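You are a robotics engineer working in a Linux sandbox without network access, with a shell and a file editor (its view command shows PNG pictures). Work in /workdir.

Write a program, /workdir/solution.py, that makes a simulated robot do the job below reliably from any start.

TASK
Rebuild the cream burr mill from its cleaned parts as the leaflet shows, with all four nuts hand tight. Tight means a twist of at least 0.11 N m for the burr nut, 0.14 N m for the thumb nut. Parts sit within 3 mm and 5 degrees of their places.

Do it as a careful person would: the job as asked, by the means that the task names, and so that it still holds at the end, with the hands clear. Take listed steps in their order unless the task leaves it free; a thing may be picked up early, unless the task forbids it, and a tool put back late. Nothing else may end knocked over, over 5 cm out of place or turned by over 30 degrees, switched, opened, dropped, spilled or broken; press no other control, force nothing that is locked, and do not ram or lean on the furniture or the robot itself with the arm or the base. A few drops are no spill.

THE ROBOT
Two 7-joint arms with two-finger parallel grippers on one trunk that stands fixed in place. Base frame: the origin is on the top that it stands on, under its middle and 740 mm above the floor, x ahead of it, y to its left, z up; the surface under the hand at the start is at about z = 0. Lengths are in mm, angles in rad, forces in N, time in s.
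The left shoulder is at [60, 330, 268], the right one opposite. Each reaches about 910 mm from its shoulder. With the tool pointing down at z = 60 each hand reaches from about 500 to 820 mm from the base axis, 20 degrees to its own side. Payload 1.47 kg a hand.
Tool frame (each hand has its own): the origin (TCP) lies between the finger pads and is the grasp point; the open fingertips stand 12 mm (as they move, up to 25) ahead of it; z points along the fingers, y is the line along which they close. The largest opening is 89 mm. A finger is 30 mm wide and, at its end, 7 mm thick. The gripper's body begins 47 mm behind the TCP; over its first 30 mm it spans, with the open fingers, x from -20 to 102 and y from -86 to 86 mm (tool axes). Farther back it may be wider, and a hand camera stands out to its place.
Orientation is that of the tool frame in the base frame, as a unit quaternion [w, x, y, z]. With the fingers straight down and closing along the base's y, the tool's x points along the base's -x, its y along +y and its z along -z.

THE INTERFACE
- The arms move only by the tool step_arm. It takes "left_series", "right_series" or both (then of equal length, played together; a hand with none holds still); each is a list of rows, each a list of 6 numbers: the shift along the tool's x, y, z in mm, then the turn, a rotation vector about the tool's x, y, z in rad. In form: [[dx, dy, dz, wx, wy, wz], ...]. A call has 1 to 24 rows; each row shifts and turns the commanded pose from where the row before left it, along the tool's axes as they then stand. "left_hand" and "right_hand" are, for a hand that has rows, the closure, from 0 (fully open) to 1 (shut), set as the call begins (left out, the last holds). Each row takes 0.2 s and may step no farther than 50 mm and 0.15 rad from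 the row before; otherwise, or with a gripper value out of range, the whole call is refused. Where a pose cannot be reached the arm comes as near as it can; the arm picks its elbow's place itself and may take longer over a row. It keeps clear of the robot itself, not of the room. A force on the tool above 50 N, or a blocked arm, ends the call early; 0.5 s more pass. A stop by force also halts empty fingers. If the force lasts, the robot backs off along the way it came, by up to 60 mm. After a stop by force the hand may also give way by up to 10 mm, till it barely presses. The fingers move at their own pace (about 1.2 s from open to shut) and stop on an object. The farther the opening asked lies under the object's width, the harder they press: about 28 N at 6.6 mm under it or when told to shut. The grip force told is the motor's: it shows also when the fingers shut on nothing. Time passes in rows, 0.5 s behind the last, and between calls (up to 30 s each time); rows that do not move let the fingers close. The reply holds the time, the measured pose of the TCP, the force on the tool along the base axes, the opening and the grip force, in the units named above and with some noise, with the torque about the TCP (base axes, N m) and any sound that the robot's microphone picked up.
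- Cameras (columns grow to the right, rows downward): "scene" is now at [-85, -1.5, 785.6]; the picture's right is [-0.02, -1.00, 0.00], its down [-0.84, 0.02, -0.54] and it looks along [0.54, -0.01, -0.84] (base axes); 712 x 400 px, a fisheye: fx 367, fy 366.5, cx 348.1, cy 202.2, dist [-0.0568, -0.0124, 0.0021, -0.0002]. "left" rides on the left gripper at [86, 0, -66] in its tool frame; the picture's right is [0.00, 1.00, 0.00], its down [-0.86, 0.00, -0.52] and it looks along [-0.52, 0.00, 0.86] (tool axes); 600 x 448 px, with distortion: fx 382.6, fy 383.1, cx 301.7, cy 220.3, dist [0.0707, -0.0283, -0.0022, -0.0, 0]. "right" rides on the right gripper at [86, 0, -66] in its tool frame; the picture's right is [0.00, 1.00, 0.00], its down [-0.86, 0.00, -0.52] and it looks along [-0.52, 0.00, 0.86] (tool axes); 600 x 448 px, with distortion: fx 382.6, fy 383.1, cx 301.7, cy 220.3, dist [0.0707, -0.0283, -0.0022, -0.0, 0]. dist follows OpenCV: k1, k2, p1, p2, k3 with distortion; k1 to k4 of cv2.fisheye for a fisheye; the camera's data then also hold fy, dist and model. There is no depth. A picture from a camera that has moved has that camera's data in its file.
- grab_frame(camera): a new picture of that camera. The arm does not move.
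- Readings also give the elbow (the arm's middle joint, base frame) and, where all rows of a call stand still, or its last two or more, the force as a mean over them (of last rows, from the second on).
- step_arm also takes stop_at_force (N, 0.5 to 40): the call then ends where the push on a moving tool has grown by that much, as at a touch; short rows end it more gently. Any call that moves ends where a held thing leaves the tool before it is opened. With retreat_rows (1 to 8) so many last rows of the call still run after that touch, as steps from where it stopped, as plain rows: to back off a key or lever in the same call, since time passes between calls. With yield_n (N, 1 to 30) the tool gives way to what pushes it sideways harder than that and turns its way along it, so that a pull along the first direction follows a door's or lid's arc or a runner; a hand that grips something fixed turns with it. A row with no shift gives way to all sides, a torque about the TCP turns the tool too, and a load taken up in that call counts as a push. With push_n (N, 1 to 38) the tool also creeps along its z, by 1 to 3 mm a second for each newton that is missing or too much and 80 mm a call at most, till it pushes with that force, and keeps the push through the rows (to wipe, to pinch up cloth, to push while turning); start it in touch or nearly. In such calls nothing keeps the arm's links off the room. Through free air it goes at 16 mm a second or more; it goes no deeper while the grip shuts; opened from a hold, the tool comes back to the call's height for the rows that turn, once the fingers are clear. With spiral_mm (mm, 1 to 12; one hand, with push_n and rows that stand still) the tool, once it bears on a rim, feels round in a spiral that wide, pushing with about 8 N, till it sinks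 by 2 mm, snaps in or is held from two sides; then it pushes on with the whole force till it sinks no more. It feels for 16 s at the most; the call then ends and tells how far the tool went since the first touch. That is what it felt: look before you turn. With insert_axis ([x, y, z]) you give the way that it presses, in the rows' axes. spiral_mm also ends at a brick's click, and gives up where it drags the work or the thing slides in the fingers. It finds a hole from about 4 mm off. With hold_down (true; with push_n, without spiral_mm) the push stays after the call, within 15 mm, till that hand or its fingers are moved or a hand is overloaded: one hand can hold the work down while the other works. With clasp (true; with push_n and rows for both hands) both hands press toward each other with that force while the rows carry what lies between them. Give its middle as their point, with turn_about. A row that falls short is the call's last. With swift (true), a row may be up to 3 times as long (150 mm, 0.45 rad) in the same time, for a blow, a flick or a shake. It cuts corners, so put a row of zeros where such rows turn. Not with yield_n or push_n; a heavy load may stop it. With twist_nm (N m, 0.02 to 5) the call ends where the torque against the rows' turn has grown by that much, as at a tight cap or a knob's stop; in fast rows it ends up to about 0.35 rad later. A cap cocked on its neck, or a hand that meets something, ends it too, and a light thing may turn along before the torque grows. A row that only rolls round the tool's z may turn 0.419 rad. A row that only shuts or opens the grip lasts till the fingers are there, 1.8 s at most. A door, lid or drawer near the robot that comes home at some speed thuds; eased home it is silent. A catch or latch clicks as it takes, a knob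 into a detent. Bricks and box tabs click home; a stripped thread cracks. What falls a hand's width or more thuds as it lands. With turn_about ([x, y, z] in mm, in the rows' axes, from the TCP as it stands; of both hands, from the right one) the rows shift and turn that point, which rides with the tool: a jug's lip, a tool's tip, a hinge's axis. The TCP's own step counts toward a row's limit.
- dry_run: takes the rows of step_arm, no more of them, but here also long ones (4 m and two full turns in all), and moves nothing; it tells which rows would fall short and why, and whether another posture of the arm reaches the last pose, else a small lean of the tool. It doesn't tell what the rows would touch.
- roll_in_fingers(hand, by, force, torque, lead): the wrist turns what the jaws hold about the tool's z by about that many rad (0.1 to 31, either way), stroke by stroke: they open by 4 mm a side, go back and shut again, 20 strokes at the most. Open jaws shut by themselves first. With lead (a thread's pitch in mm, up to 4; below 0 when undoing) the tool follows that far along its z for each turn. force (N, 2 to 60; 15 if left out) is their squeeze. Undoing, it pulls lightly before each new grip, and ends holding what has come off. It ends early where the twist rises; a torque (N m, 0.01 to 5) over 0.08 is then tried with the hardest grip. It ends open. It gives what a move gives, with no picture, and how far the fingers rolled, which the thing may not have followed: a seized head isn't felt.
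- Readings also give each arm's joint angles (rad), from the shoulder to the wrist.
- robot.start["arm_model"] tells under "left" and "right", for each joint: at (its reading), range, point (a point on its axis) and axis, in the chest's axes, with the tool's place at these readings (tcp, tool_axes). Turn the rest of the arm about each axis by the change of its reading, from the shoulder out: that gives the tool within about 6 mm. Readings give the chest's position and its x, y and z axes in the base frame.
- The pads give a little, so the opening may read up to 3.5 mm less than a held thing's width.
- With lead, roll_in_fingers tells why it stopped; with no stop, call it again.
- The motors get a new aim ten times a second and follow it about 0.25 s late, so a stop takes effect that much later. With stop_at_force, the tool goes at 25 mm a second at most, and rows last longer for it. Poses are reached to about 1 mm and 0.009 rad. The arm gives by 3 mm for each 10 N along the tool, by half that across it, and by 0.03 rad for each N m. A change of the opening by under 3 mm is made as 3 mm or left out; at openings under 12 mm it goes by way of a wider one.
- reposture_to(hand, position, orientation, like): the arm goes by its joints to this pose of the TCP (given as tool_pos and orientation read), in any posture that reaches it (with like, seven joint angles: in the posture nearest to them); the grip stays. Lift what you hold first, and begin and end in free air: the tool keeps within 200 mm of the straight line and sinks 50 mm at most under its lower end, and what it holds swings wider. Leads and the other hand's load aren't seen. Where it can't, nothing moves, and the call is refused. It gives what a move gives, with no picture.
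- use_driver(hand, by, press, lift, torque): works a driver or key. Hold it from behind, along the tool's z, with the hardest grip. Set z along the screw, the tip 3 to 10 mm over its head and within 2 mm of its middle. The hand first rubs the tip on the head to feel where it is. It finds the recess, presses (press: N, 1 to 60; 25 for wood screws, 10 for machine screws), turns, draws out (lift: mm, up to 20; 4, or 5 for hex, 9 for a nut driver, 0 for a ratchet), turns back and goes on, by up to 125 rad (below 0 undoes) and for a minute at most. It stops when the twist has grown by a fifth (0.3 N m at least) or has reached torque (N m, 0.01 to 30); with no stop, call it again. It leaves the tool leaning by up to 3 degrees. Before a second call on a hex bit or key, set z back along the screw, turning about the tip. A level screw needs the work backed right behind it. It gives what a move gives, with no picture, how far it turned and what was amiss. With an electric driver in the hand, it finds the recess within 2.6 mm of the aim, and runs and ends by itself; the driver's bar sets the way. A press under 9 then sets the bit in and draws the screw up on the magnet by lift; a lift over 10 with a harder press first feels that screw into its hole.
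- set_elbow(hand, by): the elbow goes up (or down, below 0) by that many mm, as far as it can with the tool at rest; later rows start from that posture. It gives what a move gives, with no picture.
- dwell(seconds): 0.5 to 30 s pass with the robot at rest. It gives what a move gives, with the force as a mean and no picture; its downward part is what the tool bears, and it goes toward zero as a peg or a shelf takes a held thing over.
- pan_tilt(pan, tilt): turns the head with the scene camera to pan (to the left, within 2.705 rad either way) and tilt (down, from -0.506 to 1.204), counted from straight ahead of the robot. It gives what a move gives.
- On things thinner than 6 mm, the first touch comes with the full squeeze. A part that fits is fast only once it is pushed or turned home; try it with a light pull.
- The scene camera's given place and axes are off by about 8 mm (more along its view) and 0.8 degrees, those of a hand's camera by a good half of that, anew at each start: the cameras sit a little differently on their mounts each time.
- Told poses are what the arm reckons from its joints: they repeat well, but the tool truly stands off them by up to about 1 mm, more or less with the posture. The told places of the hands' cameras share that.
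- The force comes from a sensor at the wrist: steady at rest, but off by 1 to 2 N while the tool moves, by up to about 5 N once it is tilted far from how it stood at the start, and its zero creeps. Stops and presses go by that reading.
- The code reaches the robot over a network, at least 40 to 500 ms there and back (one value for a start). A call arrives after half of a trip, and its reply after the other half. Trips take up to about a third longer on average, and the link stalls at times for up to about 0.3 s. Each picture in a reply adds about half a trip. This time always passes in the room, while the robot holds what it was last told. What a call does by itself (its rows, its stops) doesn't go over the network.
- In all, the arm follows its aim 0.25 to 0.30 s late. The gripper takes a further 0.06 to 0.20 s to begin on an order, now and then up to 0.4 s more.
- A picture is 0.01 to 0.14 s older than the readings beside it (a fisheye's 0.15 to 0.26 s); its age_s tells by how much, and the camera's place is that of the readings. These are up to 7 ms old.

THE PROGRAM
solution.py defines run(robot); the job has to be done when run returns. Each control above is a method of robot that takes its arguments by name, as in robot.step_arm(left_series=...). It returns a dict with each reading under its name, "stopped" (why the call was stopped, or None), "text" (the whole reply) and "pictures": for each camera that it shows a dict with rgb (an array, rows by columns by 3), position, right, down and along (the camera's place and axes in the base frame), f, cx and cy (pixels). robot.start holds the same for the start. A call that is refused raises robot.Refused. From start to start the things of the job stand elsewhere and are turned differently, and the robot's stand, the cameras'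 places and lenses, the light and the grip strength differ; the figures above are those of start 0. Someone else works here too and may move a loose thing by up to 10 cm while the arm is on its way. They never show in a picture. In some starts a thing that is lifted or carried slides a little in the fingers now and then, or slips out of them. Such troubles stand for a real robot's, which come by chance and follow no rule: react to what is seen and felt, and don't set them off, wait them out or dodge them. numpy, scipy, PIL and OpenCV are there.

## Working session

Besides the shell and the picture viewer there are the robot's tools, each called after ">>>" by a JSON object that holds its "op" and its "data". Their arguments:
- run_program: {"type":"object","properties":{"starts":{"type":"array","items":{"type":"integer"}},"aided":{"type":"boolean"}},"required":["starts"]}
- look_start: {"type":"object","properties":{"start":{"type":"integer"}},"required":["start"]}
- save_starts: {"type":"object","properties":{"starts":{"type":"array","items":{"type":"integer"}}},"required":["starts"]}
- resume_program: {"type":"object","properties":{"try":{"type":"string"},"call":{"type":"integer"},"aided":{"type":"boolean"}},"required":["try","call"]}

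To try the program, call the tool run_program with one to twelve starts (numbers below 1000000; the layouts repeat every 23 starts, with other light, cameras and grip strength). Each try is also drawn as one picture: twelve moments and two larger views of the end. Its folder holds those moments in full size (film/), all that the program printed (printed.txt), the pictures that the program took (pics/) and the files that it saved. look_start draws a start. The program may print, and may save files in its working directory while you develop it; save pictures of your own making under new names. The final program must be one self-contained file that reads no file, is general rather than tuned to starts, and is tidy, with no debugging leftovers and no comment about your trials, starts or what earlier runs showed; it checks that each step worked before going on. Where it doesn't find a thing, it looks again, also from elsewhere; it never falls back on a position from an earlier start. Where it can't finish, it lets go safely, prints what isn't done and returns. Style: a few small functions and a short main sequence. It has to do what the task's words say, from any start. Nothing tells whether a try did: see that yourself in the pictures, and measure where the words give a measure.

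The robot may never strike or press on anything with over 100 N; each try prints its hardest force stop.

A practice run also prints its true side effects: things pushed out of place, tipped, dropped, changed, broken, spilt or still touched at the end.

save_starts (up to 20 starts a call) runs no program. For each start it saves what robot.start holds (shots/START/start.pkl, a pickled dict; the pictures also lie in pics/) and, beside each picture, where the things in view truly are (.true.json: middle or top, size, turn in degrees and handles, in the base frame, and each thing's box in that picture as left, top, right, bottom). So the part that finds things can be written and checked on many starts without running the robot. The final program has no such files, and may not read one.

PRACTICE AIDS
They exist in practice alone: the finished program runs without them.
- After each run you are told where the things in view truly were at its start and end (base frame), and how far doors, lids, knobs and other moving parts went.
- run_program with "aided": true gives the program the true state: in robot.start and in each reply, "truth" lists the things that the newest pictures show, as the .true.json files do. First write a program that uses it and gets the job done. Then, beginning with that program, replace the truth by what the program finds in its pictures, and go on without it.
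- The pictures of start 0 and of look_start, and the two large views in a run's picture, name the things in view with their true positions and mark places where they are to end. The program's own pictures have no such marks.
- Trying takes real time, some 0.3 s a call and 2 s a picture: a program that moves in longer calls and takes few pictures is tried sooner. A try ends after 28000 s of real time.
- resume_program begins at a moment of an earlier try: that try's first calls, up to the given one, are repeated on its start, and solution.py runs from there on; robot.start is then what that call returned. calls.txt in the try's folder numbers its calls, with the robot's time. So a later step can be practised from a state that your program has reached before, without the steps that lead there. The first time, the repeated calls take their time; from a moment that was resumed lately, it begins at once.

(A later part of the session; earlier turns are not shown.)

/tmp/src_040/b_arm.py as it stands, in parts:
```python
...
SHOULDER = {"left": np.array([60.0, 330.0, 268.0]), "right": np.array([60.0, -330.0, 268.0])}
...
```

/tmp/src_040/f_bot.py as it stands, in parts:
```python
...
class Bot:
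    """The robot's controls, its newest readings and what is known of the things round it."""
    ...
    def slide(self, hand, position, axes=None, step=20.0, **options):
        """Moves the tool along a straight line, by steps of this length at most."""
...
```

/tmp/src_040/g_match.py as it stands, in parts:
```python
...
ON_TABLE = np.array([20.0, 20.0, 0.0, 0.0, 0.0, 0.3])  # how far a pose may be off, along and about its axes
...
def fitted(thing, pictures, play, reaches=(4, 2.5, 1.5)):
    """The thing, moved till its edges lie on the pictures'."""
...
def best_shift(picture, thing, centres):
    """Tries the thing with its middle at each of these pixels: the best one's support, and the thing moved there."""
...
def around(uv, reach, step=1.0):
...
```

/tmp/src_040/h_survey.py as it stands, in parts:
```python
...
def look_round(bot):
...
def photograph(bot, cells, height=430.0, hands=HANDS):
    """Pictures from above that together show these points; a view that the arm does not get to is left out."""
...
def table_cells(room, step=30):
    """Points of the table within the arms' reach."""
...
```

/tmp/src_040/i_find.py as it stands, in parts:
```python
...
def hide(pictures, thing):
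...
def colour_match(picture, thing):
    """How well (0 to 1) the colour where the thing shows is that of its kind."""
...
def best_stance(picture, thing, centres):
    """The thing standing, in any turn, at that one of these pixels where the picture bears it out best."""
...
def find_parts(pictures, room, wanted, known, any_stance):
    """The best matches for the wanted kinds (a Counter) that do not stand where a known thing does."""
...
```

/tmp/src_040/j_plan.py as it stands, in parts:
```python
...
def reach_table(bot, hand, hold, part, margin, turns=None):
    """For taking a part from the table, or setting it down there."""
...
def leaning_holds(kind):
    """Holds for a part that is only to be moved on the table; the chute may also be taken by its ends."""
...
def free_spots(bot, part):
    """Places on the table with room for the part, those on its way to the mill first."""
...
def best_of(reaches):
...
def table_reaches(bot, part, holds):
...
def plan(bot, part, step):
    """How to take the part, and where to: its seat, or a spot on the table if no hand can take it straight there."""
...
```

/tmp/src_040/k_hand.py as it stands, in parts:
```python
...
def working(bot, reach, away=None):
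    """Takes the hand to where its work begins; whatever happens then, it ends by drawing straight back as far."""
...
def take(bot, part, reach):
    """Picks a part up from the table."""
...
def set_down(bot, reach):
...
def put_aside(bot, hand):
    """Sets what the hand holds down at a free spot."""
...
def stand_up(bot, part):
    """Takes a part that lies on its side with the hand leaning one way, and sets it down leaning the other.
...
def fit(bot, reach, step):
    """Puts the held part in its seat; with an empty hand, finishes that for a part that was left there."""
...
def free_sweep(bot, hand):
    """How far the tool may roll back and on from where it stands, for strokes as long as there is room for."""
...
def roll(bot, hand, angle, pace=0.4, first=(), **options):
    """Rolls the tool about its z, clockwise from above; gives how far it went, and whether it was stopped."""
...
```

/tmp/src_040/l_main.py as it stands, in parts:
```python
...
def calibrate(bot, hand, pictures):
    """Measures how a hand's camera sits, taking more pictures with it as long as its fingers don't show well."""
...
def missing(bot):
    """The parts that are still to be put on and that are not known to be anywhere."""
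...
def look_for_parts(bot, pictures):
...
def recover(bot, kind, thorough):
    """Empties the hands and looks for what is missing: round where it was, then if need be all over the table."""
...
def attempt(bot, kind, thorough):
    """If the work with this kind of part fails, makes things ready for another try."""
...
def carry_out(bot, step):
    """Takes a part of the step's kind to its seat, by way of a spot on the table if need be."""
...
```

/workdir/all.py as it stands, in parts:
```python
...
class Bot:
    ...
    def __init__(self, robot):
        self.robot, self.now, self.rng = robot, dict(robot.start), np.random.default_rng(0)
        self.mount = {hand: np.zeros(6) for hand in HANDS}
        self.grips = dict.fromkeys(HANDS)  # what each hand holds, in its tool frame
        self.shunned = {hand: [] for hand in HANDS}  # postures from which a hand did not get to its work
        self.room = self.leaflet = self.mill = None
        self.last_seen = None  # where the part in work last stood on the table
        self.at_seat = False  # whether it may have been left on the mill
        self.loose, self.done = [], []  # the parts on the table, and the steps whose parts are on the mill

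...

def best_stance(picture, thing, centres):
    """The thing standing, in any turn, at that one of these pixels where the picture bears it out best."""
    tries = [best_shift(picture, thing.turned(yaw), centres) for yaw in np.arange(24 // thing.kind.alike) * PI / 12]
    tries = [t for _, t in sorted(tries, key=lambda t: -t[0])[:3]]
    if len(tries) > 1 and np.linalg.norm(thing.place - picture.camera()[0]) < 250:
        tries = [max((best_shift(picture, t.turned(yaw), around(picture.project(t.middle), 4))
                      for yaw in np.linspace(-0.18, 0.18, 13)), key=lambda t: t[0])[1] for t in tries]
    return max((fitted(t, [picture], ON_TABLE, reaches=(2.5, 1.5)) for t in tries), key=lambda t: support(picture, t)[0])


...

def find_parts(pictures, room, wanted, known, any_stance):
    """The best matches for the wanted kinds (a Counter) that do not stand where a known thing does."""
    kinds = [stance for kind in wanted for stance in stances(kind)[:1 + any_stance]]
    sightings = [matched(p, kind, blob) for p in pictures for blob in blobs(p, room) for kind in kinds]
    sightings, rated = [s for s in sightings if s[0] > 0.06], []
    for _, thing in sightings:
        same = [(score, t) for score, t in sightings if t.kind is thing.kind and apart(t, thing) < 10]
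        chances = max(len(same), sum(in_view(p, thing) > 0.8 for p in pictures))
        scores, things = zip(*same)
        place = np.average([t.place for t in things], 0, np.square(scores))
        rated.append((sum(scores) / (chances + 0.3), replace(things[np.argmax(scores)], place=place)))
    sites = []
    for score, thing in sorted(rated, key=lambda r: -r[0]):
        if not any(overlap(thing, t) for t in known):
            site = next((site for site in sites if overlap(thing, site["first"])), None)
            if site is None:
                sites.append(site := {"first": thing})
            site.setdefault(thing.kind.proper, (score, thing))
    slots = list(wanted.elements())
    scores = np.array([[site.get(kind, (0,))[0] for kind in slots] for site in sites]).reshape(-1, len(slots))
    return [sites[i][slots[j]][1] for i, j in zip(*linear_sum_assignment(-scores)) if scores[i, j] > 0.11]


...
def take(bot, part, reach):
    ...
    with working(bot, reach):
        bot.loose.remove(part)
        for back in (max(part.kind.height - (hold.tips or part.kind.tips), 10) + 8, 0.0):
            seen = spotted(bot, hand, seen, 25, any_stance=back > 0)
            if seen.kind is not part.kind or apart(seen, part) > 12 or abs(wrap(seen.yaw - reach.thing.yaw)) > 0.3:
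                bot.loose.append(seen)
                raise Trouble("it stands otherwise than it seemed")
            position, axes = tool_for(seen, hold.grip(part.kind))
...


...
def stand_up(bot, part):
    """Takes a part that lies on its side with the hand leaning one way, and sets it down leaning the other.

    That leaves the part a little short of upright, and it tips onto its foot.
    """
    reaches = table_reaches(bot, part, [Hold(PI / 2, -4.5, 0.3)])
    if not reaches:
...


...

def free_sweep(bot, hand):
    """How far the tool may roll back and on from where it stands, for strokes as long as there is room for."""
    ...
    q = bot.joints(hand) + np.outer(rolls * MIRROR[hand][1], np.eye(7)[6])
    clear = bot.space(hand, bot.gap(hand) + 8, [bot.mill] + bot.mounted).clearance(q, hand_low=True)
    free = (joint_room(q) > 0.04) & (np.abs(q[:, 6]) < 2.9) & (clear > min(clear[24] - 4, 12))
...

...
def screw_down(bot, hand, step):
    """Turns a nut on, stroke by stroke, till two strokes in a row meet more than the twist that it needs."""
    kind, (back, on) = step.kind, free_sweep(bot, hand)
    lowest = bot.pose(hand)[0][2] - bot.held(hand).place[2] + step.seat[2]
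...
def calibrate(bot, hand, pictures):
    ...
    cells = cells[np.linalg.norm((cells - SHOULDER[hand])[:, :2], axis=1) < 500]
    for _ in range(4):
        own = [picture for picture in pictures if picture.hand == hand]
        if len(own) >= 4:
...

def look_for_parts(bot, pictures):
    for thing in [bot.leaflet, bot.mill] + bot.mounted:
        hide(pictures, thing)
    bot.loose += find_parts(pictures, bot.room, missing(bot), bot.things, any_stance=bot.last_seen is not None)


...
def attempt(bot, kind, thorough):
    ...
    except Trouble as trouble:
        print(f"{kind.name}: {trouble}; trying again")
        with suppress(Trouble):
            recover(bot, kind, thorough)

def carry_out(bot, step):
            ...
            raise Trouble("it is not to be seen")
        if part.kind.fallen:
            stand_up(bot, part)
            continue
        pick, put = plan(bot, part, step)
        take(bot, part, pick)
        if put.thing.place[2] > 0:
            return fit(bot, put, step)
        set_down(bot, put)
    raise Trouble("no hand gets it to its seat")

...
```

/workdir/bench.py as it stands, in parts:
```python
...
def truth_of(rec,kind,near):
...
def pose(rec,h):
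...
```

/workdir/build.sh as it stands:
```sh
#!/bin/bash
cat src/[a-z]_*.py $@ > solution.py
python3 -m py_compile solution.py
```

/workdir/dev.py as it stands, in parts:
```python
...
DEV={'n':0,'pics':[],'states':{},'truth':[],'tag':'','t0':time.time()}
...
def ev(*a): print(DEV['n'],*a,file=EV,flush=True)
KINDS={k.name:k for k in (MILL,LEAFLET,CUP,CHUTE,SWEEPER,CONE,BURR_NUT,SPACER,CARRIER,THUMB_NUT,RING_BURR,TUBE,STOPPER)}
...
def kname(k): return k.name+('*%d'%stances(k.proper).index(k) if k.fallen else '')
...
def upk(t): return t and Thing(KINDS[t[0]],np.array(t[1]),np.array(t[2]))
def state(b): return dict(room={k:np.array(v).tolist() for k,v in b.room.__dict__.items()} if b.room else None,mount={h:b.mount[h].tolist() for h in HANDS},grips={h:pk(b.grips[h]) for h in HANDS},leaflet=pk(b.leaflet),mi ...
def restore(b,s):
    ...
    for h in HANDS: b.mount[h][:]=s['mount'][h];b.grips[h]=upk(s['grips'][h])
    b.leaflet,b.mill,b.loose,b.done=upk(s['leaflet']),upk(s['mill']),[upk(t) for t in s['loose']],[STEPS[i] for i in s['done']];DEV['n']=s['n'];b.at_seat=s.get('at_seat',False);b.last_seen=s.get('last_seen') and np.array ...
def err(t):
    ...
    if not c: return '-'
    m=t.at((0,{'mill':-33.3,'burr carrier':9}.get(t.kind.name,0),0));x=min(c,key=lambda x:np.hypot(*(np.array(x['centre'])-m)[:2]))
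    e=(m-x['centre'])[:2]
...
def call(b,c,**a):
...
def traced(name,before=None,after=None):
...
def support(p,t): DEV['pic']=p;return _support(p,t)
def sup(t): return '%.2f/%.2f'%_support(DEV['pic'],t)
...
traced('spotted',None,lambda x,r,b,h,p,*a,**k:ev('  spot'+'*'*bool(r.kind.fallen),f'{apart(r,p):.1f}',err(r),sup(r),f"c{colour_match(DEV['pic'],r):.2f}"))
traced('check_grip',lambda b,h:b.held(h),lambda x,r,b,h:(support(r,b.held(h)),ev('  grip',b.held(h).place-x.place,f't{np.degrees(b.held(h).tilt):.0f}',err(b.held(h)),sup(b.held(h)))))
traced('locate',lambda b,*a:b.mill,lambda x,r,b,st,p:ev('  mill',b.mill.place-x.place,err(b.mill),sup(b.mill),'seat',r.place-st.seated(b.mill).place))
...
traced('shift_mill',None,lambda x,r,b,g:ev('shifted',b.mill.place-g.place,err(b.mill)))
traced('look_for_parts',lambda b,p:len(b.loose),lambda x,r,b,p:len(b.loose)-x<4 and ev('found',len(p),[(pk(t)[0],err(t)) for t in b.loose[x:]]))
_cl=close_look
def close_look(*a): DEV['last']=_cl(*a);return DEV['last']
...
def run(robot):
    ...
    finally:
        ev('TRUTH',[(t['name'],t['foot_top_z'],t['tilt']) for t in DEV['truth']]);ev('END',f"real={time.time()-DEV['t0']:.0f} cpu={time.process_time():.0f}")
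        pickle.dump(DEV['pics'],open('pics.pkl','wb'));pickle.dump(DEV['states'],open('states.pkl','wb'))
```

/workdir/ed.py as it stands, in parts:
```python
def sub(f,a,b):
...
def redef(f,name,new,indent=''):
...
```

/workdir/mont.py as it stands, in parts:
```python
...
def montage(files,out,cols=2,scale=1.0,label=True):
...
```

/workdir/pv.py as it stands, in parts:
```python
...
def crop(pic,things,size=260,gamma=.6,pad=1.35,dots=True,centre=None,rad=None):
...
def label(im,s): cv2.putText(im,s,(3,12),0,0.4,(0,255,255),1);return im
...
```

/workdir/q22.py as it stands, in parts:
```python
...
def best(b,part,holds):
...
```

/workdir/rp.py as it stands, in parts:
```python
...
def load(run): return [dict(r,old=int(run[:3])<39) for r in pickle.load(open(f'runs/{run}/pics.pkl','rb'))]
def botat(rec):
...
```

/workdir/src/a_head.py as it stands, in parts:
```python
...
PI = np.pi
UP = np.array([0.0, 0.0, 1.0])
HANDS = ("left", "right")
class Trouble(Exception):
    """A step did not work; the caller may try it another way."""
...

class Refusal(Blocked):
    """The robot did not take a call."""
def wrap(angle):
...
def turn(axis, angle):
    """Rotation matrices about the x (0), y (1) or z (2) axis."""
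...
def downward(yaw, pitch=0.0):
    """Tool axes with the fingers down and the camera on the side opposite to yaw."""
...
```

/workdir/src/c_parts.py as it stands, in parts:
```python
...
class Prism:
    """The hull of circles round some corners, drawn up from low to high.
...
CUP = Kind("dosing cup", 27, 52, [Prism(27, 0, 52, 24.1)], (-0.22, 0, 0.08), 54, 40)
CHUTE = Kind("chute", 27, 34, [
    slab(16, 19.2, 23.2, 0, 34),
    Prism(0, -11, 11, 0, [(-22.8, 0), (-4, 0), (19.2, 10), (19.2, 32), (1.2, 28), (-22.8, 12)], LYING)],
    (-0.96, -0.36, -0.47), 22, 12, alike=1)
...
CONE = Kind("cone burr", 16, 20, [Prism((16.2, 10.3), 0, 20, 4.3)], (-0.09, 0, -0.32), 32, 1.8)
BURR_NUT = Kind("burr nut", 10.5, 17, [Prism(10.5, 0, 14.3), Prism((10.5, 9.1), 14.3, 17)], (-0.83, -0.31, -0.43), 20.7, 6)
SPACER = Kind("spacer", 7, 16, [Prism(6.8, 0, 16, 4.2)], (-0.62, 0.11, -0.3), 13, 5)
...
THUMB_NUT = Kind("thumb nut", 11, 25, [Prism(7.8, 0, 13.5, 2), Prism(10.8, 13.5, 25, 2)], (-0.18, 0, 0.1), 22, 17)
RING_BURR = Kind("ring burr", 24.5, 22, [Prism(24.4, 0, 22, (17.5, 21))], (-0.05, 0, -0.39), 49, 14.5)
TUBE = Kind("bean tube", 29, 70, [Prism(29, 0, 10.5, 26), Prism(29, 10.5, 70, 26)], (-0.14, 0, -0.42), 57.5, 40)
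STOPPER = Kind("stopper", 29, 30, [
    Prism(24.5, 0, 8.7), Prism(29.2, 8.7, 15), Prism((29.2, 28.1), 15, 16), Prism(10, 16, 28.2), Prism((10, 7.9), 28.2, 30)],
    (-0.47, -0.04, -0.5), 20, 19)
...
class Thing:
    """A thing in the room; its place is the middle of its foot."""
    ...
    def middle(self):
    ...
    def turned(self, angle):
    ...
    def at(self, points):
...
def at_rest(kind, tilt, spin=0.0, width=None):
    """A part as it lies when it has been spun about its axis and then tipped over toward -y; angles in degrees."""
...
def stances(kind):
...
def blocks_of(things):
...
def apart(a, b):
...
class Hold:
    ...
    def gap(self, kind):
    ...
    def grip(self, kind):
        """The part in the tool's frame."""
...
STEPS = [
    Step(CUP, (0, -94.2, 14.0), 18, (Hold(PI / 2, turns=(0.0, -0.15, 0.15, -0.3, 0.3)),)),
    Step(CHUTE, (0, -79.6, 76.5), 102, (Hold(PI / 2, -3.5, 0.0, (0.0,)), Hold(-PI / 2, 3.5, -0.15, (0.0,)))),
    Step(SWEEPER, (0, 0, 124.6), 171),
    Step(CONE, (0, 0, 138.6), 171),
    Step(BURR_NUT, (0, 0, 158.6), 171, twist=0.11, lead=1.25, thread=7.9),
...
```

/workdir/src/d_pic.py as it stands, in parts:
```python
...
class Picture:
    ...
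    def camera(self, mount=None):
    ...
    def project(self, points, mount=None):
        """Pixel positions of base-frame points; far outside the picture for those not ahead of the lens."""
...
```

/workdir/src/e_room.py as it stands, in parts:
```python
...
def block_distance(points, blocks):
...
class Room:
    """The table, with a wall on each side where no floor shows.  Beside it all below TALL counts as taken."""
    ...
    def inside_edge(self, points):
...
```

```bash
cd /workdir; cat > e2.py <<'E'
from ed import *
sub('a','''class Refusal(Blocked):''','''class Misjudged(Trouble):
    """From close by, a part is seen to stand otherwise than was thought."""


class Refusal(Blocked):''')
sub('f','''        self.at_seat = False ''','''        self.upset = set()  # the kinds of parts that may have fallen over
        self.at_seat = False ''')
redef('i','best_stance','''def best_stance(picture, thing, centres, yaws=None):
    """The thing standing, in any turn or in one of these, at that one of the pixels where the picture bears it out best."""
    yaws = np.arange(24 // thing.kind.alike) * PI / 12 if yaws is None else yaws
    tries = [t for _, t in sorted((best_shift(picture, thing.turned(yaw), centres) for yaw in yaws), key=lambda t: -t[0])[:3]]
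    if len(tries) > 1 and np.linalg.norm(thing.place - picture.camera()[0]) < 250:
        tries = [max((best_shift(picture, t.turned(yaw), around(picture.project(t.middle), 4))
                      for yaw in np.linspace(-0.18, 0.18, 13)), key=lambda t: t[0])[1] for t in tries]
    return max((fitted(t, [picture], ON_TABLE, reaches=(2.5, 1.5)) for t in tries), key=lambda t: support(picture, t)[0])


def likeliest(pictures, part):
    """Of all the ways in which the part may rest near its place, the one that the pictures agree on best."""
    tries = [fitted(best_stance(p, Thing(kind, part.place), around(p.project(part.middle), 45, 1.5)), pictures, ON_TABLE)
             for p in pictures for kind in stances(part.kind.proper)]
    return max(tries, key=lambda thing: sum(support(p, thing)[0] for p in pictures))
''')
sub('i','def find_parts(pictures, room, wanted, known, any_stance):','def find_parts(pictures, room, wanted, known, upset):')
sub('i','stances(kind)[:1 + any_stance]]','(stances(kind) if kind in upset else [kind])]')
redef('k','spotted','''def verified(picture, seen, part):
    """What was seen in the part's stead, in that one of its like turns which is nearest to the part's."""
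    if support(picture, seen)[0] < 0.12 or colour_match(picture, seen) < 0.002:
        raise Trouble("it is not where it was")
    period = 2 * PI / seen.kind.alike
    return seen.turned(np.round(wrap(part.yaw - seen.yaw) / period) * period)


def spotted(bot, hand, part, reach):
    """The part where the hand's camera shows it, within reach pixels of where it was thought to be."""
    picture = close_look(bot, hand, part)
    if support(picture, part)[1] < 0.3:
        return part
    yaws = (-0.2, 0.0, 0.2) if part.kind.fallen and part.kind.alike < 24 else None
    return verified(picture, best_stance(picture, part, around(picture.project(part.middle), reach), yaws), part)


def examined(bot, hand, part):
    """How the part lies, from pictures on three sides: the camera circles it as the tool rolls."""
    back, on = free_sweep(bot, hand, [])
    pictures = []
    for angle in (back, on - back, -on):
        roll(bot, hand, angle)
        pictures.append(close_look(bot, hand, part))
    seen = likeliest(pictures, part)
    return verified(max(pictures, key=lambda p: support(p, seen)[0]), seen, part)
''')
sub('k','''        bot.loose.remove(part)
        for back in''','''        bot.loose.remove(part)
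        if part.kind.proper in bot.upset:
            seen = examined(bot, hand, seen)
        for back in''')
sub('k','seen = spotted(bot, hand, seen, 25, any_stance=back > 0)','seen = spotted(bot, hand, seen, 25)')
sub('k','raise Trouble("it stands otherwise than it seemed")','raise Misjudged("it stands otherwise than it seemed")')
sub('k','''    """Takes a part that lies on its side with the hand leaning one way, and sets it down leaning the other.

    That leaves the part a little short of upright, and it tips onto its foot.
    """''','''    """Takes a fallen part with the hand leaning one way, and sets it down leaning the other.

    That is a little short of a quarter turn, and the part tips over the rest: from its side onto its foot.
    """''')
sub('k','def free_sweep(bot, hand):','def free_sweep(bot, hand, touching):')
sub('k','bot.gap(hand) + 8, [bot.mill] + bot.mounted).clearance','bot.gap(hand) + 8, touching).clearance')
sub('k','step.kind, free_sweep(bot, hand)','step.kind, free_sweep(bot, hand, [bot.mill] + bot.mounted)')
redef('l','look_for_parts','''def look_for_parts(bot, pictures):
    for thing in bot.things:
        hide(pictures, thing)
    bot.loose += find_parts(pictures, bot.room, missing(bot), bot.things, bot.upset)
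''')
sub('l','''trying again")
''','''trying again")
        bot.upset.add(kind)
''')
sub('l','''    for _ in range(4):
        part = min(''','''    for _ in range(8):
        part = min(''')
sub('l','''        if part.kind.fallen:
            stand_up(bot, part)
            continue
        pick, put = plan(bot, part, step)
        take(bot, part, pick)
        if put.thing.place[2] > 0:
            return fit(bot, put, step)
        set_down(bot, put)
''','''        with suppress(Misjudged):
            if part.kind.fallen:
                stand_up(bot, part)
                continue
            pick, put = plan(bot, part, step)
            take(bot, part, pick)
            if put.thing.place[2] > 0:
                return fit(bot, put, step)
            set_down(bot, put)
''')
sub('dev.py',"at_seat=b.at_seat,","at_seat=b.at_seat,upset=[k.name for k in b.upset],")
sub('dev.py',"b.at_seat=s.get('at_seat',False);","b.at_seat=s.get('at_seat',False);b.upset={KINDS[k] for k in s.get('upset',[])};")
sub('dev.py',"traced('check_grip'","traced('examined',None,lambda x,r,b,h,p:ev('  exam',kname(p.kind),'->',kname(r.kind),f'{apart(r,p):.1f}',err(r),sup(r)))\ntraced('check_grip'")
sub('dev.py','''cpu={time.process_time():.0f}")''','''cpu={time.process_time():.0f} rss={__import__('resource').getrusage(0).ru_maxrss//1000}")''')
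sub('dev.py',"m=t.at((0,{'mill':-33.3,'burr carrier':9}.get(t.kind.name,0),0));","m=t.at(t.kind.fallen.middle) if t.kind.fallen else t.at((0,{'mill':-33.3,'burr carrier':9}.get(t.kind.name,0),0));")
E
python3 e2.py; cat > t.py <<'E'
from bench import *
ims=[]
for run,ns,name in (('040_start14',(218,274,276,278),CONE),('040_start15',(210,250,325,327),CHUTE),('040_start22',(323,331,676,678),CHUTE)):
    P=load(run)
    for n in ns:
        r=min(P,key=lambda r:abs(r['n']-n));b,p=botat(r)
        t=truth_of(r,name,np.zeros(3));part=Thing(name,np.array(t['centre'])*(1,1,0)+(5,5,0));t0=time.time()
        p=close_look(b,r['cam'],part);s=likeliest([p],part)
        ims.append(label(crop(p,[s],300),'%s %.2f %.1fs'%(kname(s.kind),support(p,s)[0],time.time()-t0)))
montage(ims,'/tmp/v.png',4)
E
python3 t.py
```

```text
(no output)
```

View /tmp/v.png

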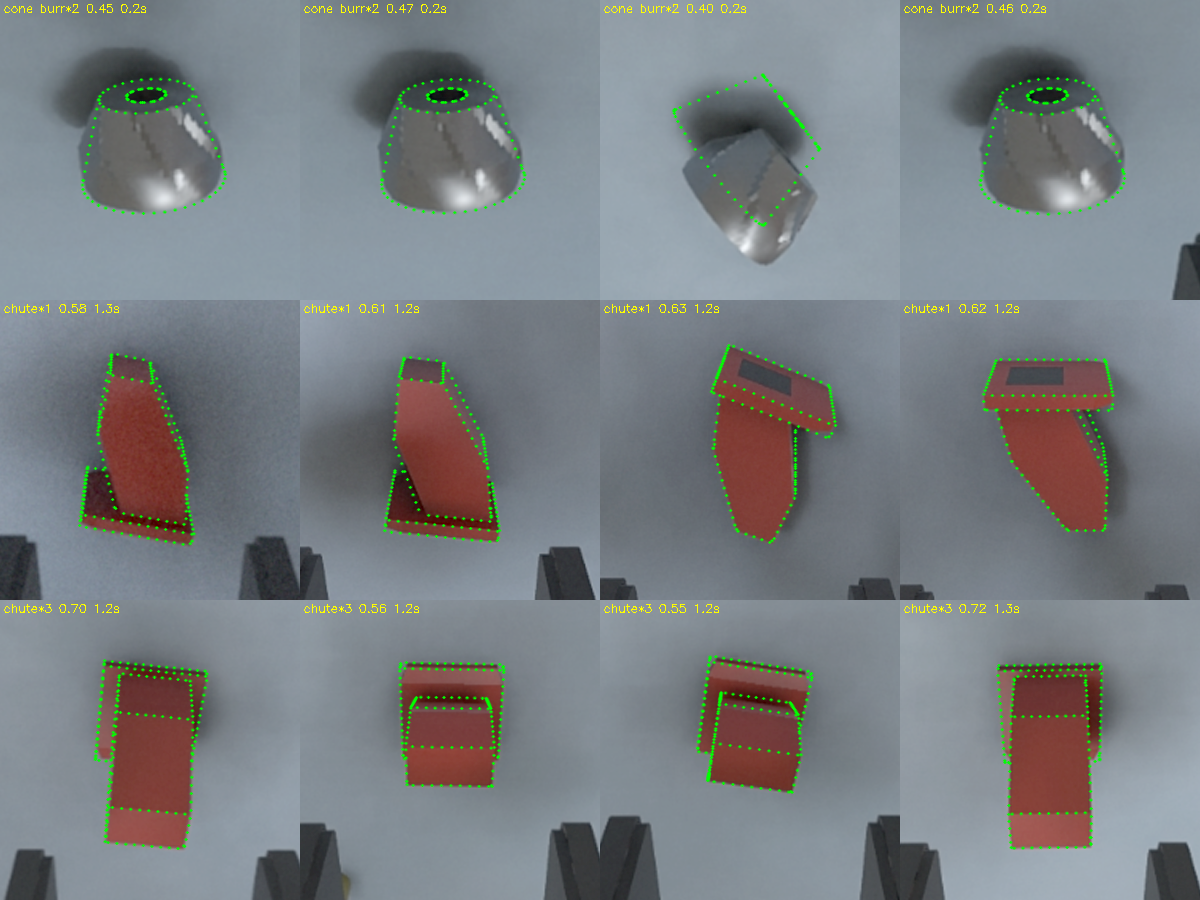

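```bash
cd /workdir; cat > t.py <<'E'
from bench import *
P=load('040_start14');V=[]
for n in (218,276,324):
    r=min(P,key=lambda r:abs(r['n']-n));b,p=botat(r);t=truth_of(r,CONE,np.zeros(3));part=Thing(CONE,np.array(t['centre'])*(1,1,0));V.append(close_look(b,r['cam'],part))
s0=likeliest(V[:1],part)
U=[]
for run in ('040_start14','040_start13','040_start17','040_start19'):
    P=load(run)
    for r in P:
        if r['tag']=='spotted':
            t=truth_of(r,CONE,np.zeros(3))
            if t and not t['tilt'] and np.linalg.norm((pose(r,r['cam'])[0]-t['centre'])[:2])<12:
                b,p=botat(r);pt=Thing(CONE,np.array(t['centre'])*(1,1,0));U.append((close_look(b,r['cam'],pt),pt));break
def cone(r0,rk,zk,rt,seam):
    if not zk: return replace(CONE)
    a,b=Prism((r0,rk),0,zk,4.3),Prism((rk,rt),zk,20,4.3)
    if not seam: a.rims=a.rims[:1]+a.rims[2::2];b.rims=b.rims[1::2]
    return replace(CONE,prisms=[a,b])
for par in [(0,0,0,0,0),(16,15.3,7,10,1),(16,15.3,7,10,0),(16,15,8,9.7,0),(16,15.6,6,9.7,0),(16,14.6,9,9.7,0),(16.2,15,7,10.3,0),(16,15.3,7,9.3,0)]:
    k=cone(*par);l=at_rest(k,115);t=fitted(Thing(l,s0.place,s0.axes),V,ON_TABLE,(8,5,3,2,1.5))
    up=[best_stance(p,Thing(k,pt.place),around(p.project(pt.middle),10)) for p,pt in U]
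    print(par,np.round([support(p,t)[0] for p in V],2).tolist(),t.at(l.fallen.middle),'up',np.round([support(p,u)[0] for u,(p,_) in zip(up,U)],2).tolist(),np.round([u.place[:2]-pt.place[:2] for u,(p,pt) in zip(up,U)],1).tolist())
E
python3 t.py
```

```text
(0, 0, 0, 0, 0) [0.44, 0.29, 0.46] [324.1 179.6  13.6] up [0.51, 0.46, 0.54, 0.55] [[1.4, 0.3], [-0.9, 0.4], [-1.3, -1.8], [-1.7, -0.5]]
(16, 15.3, 7, 10, 1) [0.35, 0.24, 0.38] [324.1 179.8  13.3] up [0.49, 0.41, 0.47, 0.49] [[1.4, 0.5], [-0.9, 0.4], [-1.4, -1.8], [-1.7, -0.5]]
(16, 15.3, 7, 10, 0) [0.35, 0.24, 0.38] [324.1 179.8  13.3] up [0.61, 0.55, 0.6, 0.62] [[1.4, 0.4], [-0.9, 0.4], [-1.3, -1.7], [-1.7, -0.5]]
(16, 15, 8, 9.7, 0) [0.39, 0.23, 0.4] [323.8 180.   13. ] up [0.58, 0.51, 0.55, 0.59] [[1.4, 0.4], [-0.9, 0.4], [-1.4, -1.8], [-1.8, -0.6]]
(16, 15.6, 6, 9.7, 0) [0.35, 0.19, 0.37] [323.9 180.1  13. ] up [0.59, 0.53, 0.55, 0.58] [[1.4, 0.4], [-0.9, 0.4], [-1.4, -1.8], [-1.7, -0.6]]
(16, 14.6, 9, 9.7, 0) [0.34, 0.23, 0.37] [324.  180.2  13. ] up [0.57, 0.51, 0.54, 0.58] [[1.4, 0.4], [-0.9, 0.4], [-1.4, -1.8], [-1.8, -0.6]]
(16.2, 15, 7, 10.3, 0) [0.32, 0.23, 0.34] [324.4 179.7  13.6] up [0.58, 0.52, 0.58, 0.6] [[1.4, 0.4], [-1.0, 0.4], [-1.4, -1.8], [-1.7, -0.6]]
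(16, 15.3, 7, 9.3, 0) [0.32, 0.21, 0.36] [323.7 180.2  12.7] up [0.54, 0.51, 0.49, 0.53] [[1.4, 0.4], [-0.9, 0.4], [-1.4, -1.8], [-1.7, -0.6]]
```

```bash
cd /workdir; cat > e3.py <<'E'
from ed import *
sub('k','seen = spotted(bot, hand, seen, 25)','seen = spotted(bot, hand, seen, 10 if seen.kind.fallen else 25)')
E
python3 e3.py; cat > exp.py <<'E'

# ---- experiment: tip parts out of the hand, then recover them
def _run(robot):
    global fit,missing,survey
    bot=Bot(robot);bot.room=Room(look_round(bot));pictures=photograph(bot,table_cells(bot.room))
    for hand in HANDS: calibrate(bot,hand,pictures)
    survey(bot,pictures);del pictures
    rng=np.random.default_rng(int(abs(bot.mill.place[0])*10))
    fit=lambda b,reach,step: put_aside(b,reach.hand)
    order=[CHUTE,CONE,THUMB_NUT,SPACER,BURR_NUT,CHUTE,TUBE,THUMB_NUT,CUP,STOPPER,RING_BURR]
    k0=int(rng.integers(len(order)))
    survey=lambda b,p: look_for_parts(b,p)
    for kind in order[k0:]+order[:k0]:
        if time.time()-DEV['t0']>1700: break
        step=next(s for s in STEPS if s.kind is kind)
        same=[p for p in bot.loose if p.kind.name==kind.name and not p.kind.fallen]
        if not same: continue
        part=max(same,key=lambda p:min(np.linalg.norm((p.place-s)[:2]) for s in SHOULDER.values()))
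        for p in bot.loose: p.kind=kind if p is part else replace(p.kind,fallen=None)
        for p in bot.loose:
            if p is not part and p.kind.name!=kind.name: p.kind=replace(p.kind)
        missing=lambda b,kind=kind: Counter([kind])-Counter(t.kind.proper for t in b.loose+list(filter(None,b.grips.values())))
        ev('DROP',kind.name);bot.upset=set()
        try:
            holds=[h for h in leaning_holds(kind) if h.pitch==0.3 and rng.random()<.7] or [h for h in leaning_holds(kind) if h.pitch==0]
            reach=best_of(table_reaches(bot,part,holds) or table_reaches(bot,part,leaning_holds(kind)));hand=reach.hand
            take(bot,part,reach)
            held,axes=bot.grips[hand],downward(0.0,-0.95).T;up=axes[:,2]
            lowest=min((held.at(pr.corners)@up).min() for pr in kind.prisms)
            bot.grips[hand]=Thing(kind,held.middle+(lowest-held.middle@up)*up,axes)
            spots=[s for s in free_spots(bot,bot.held(hand)) if bot.room.inside_edge(s)>170 and block_distance(s,blocks_of(bot.things))>70]
            leave=next(r for r in (reach_table(bot,hand,None,Thing(kind,s),20.,turns=np.arange(12)*PI/6) for s in spots[:80]) if r.cost<2.5)
            with working(bot,leave):
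                p,a=bot.pose(hand);more=rng.uniform(0,.6)
                bot.slide(hand,p+UP*more*40,a@turn(1,more*rng.choice([-.3,1])*np.sign((a@turn(1,.1))[2,2]-a[2,2]))@turn(0,rng.uniform(-.25,.25)),stop_at_force=10)
                bot.grips[hand]=None;bot.grip(hand,min(bot.gap(hand)+25,89));bot.call('dwell',seconds=1.5);bot.last_seen=leave.thing.place
        except (Trouble,StopIteration) as e:
            ev('nodrop',repr(e))
            with suppress(Trouble): recover(bot,kind,False)
            continue
        bot.upset.add(kind);ok=False
        with suppress(Trouble): recover(bot,kind,False)
        n0=DEV['n']
        for tries in range(3):
            with attempt(bot,kind,False):
                carry_out(bot,step);ok=True;break
        ev('RESULT',kind.name,ok,DEV['n']-n0,[err(p) for p in bot.loose if p.kind.proper is kind])
print=lambda *a,_p=print,**k: _p(*a,**k) if k else None
E
./build.sh dev.py exp.py
```

```text
(no output)
```

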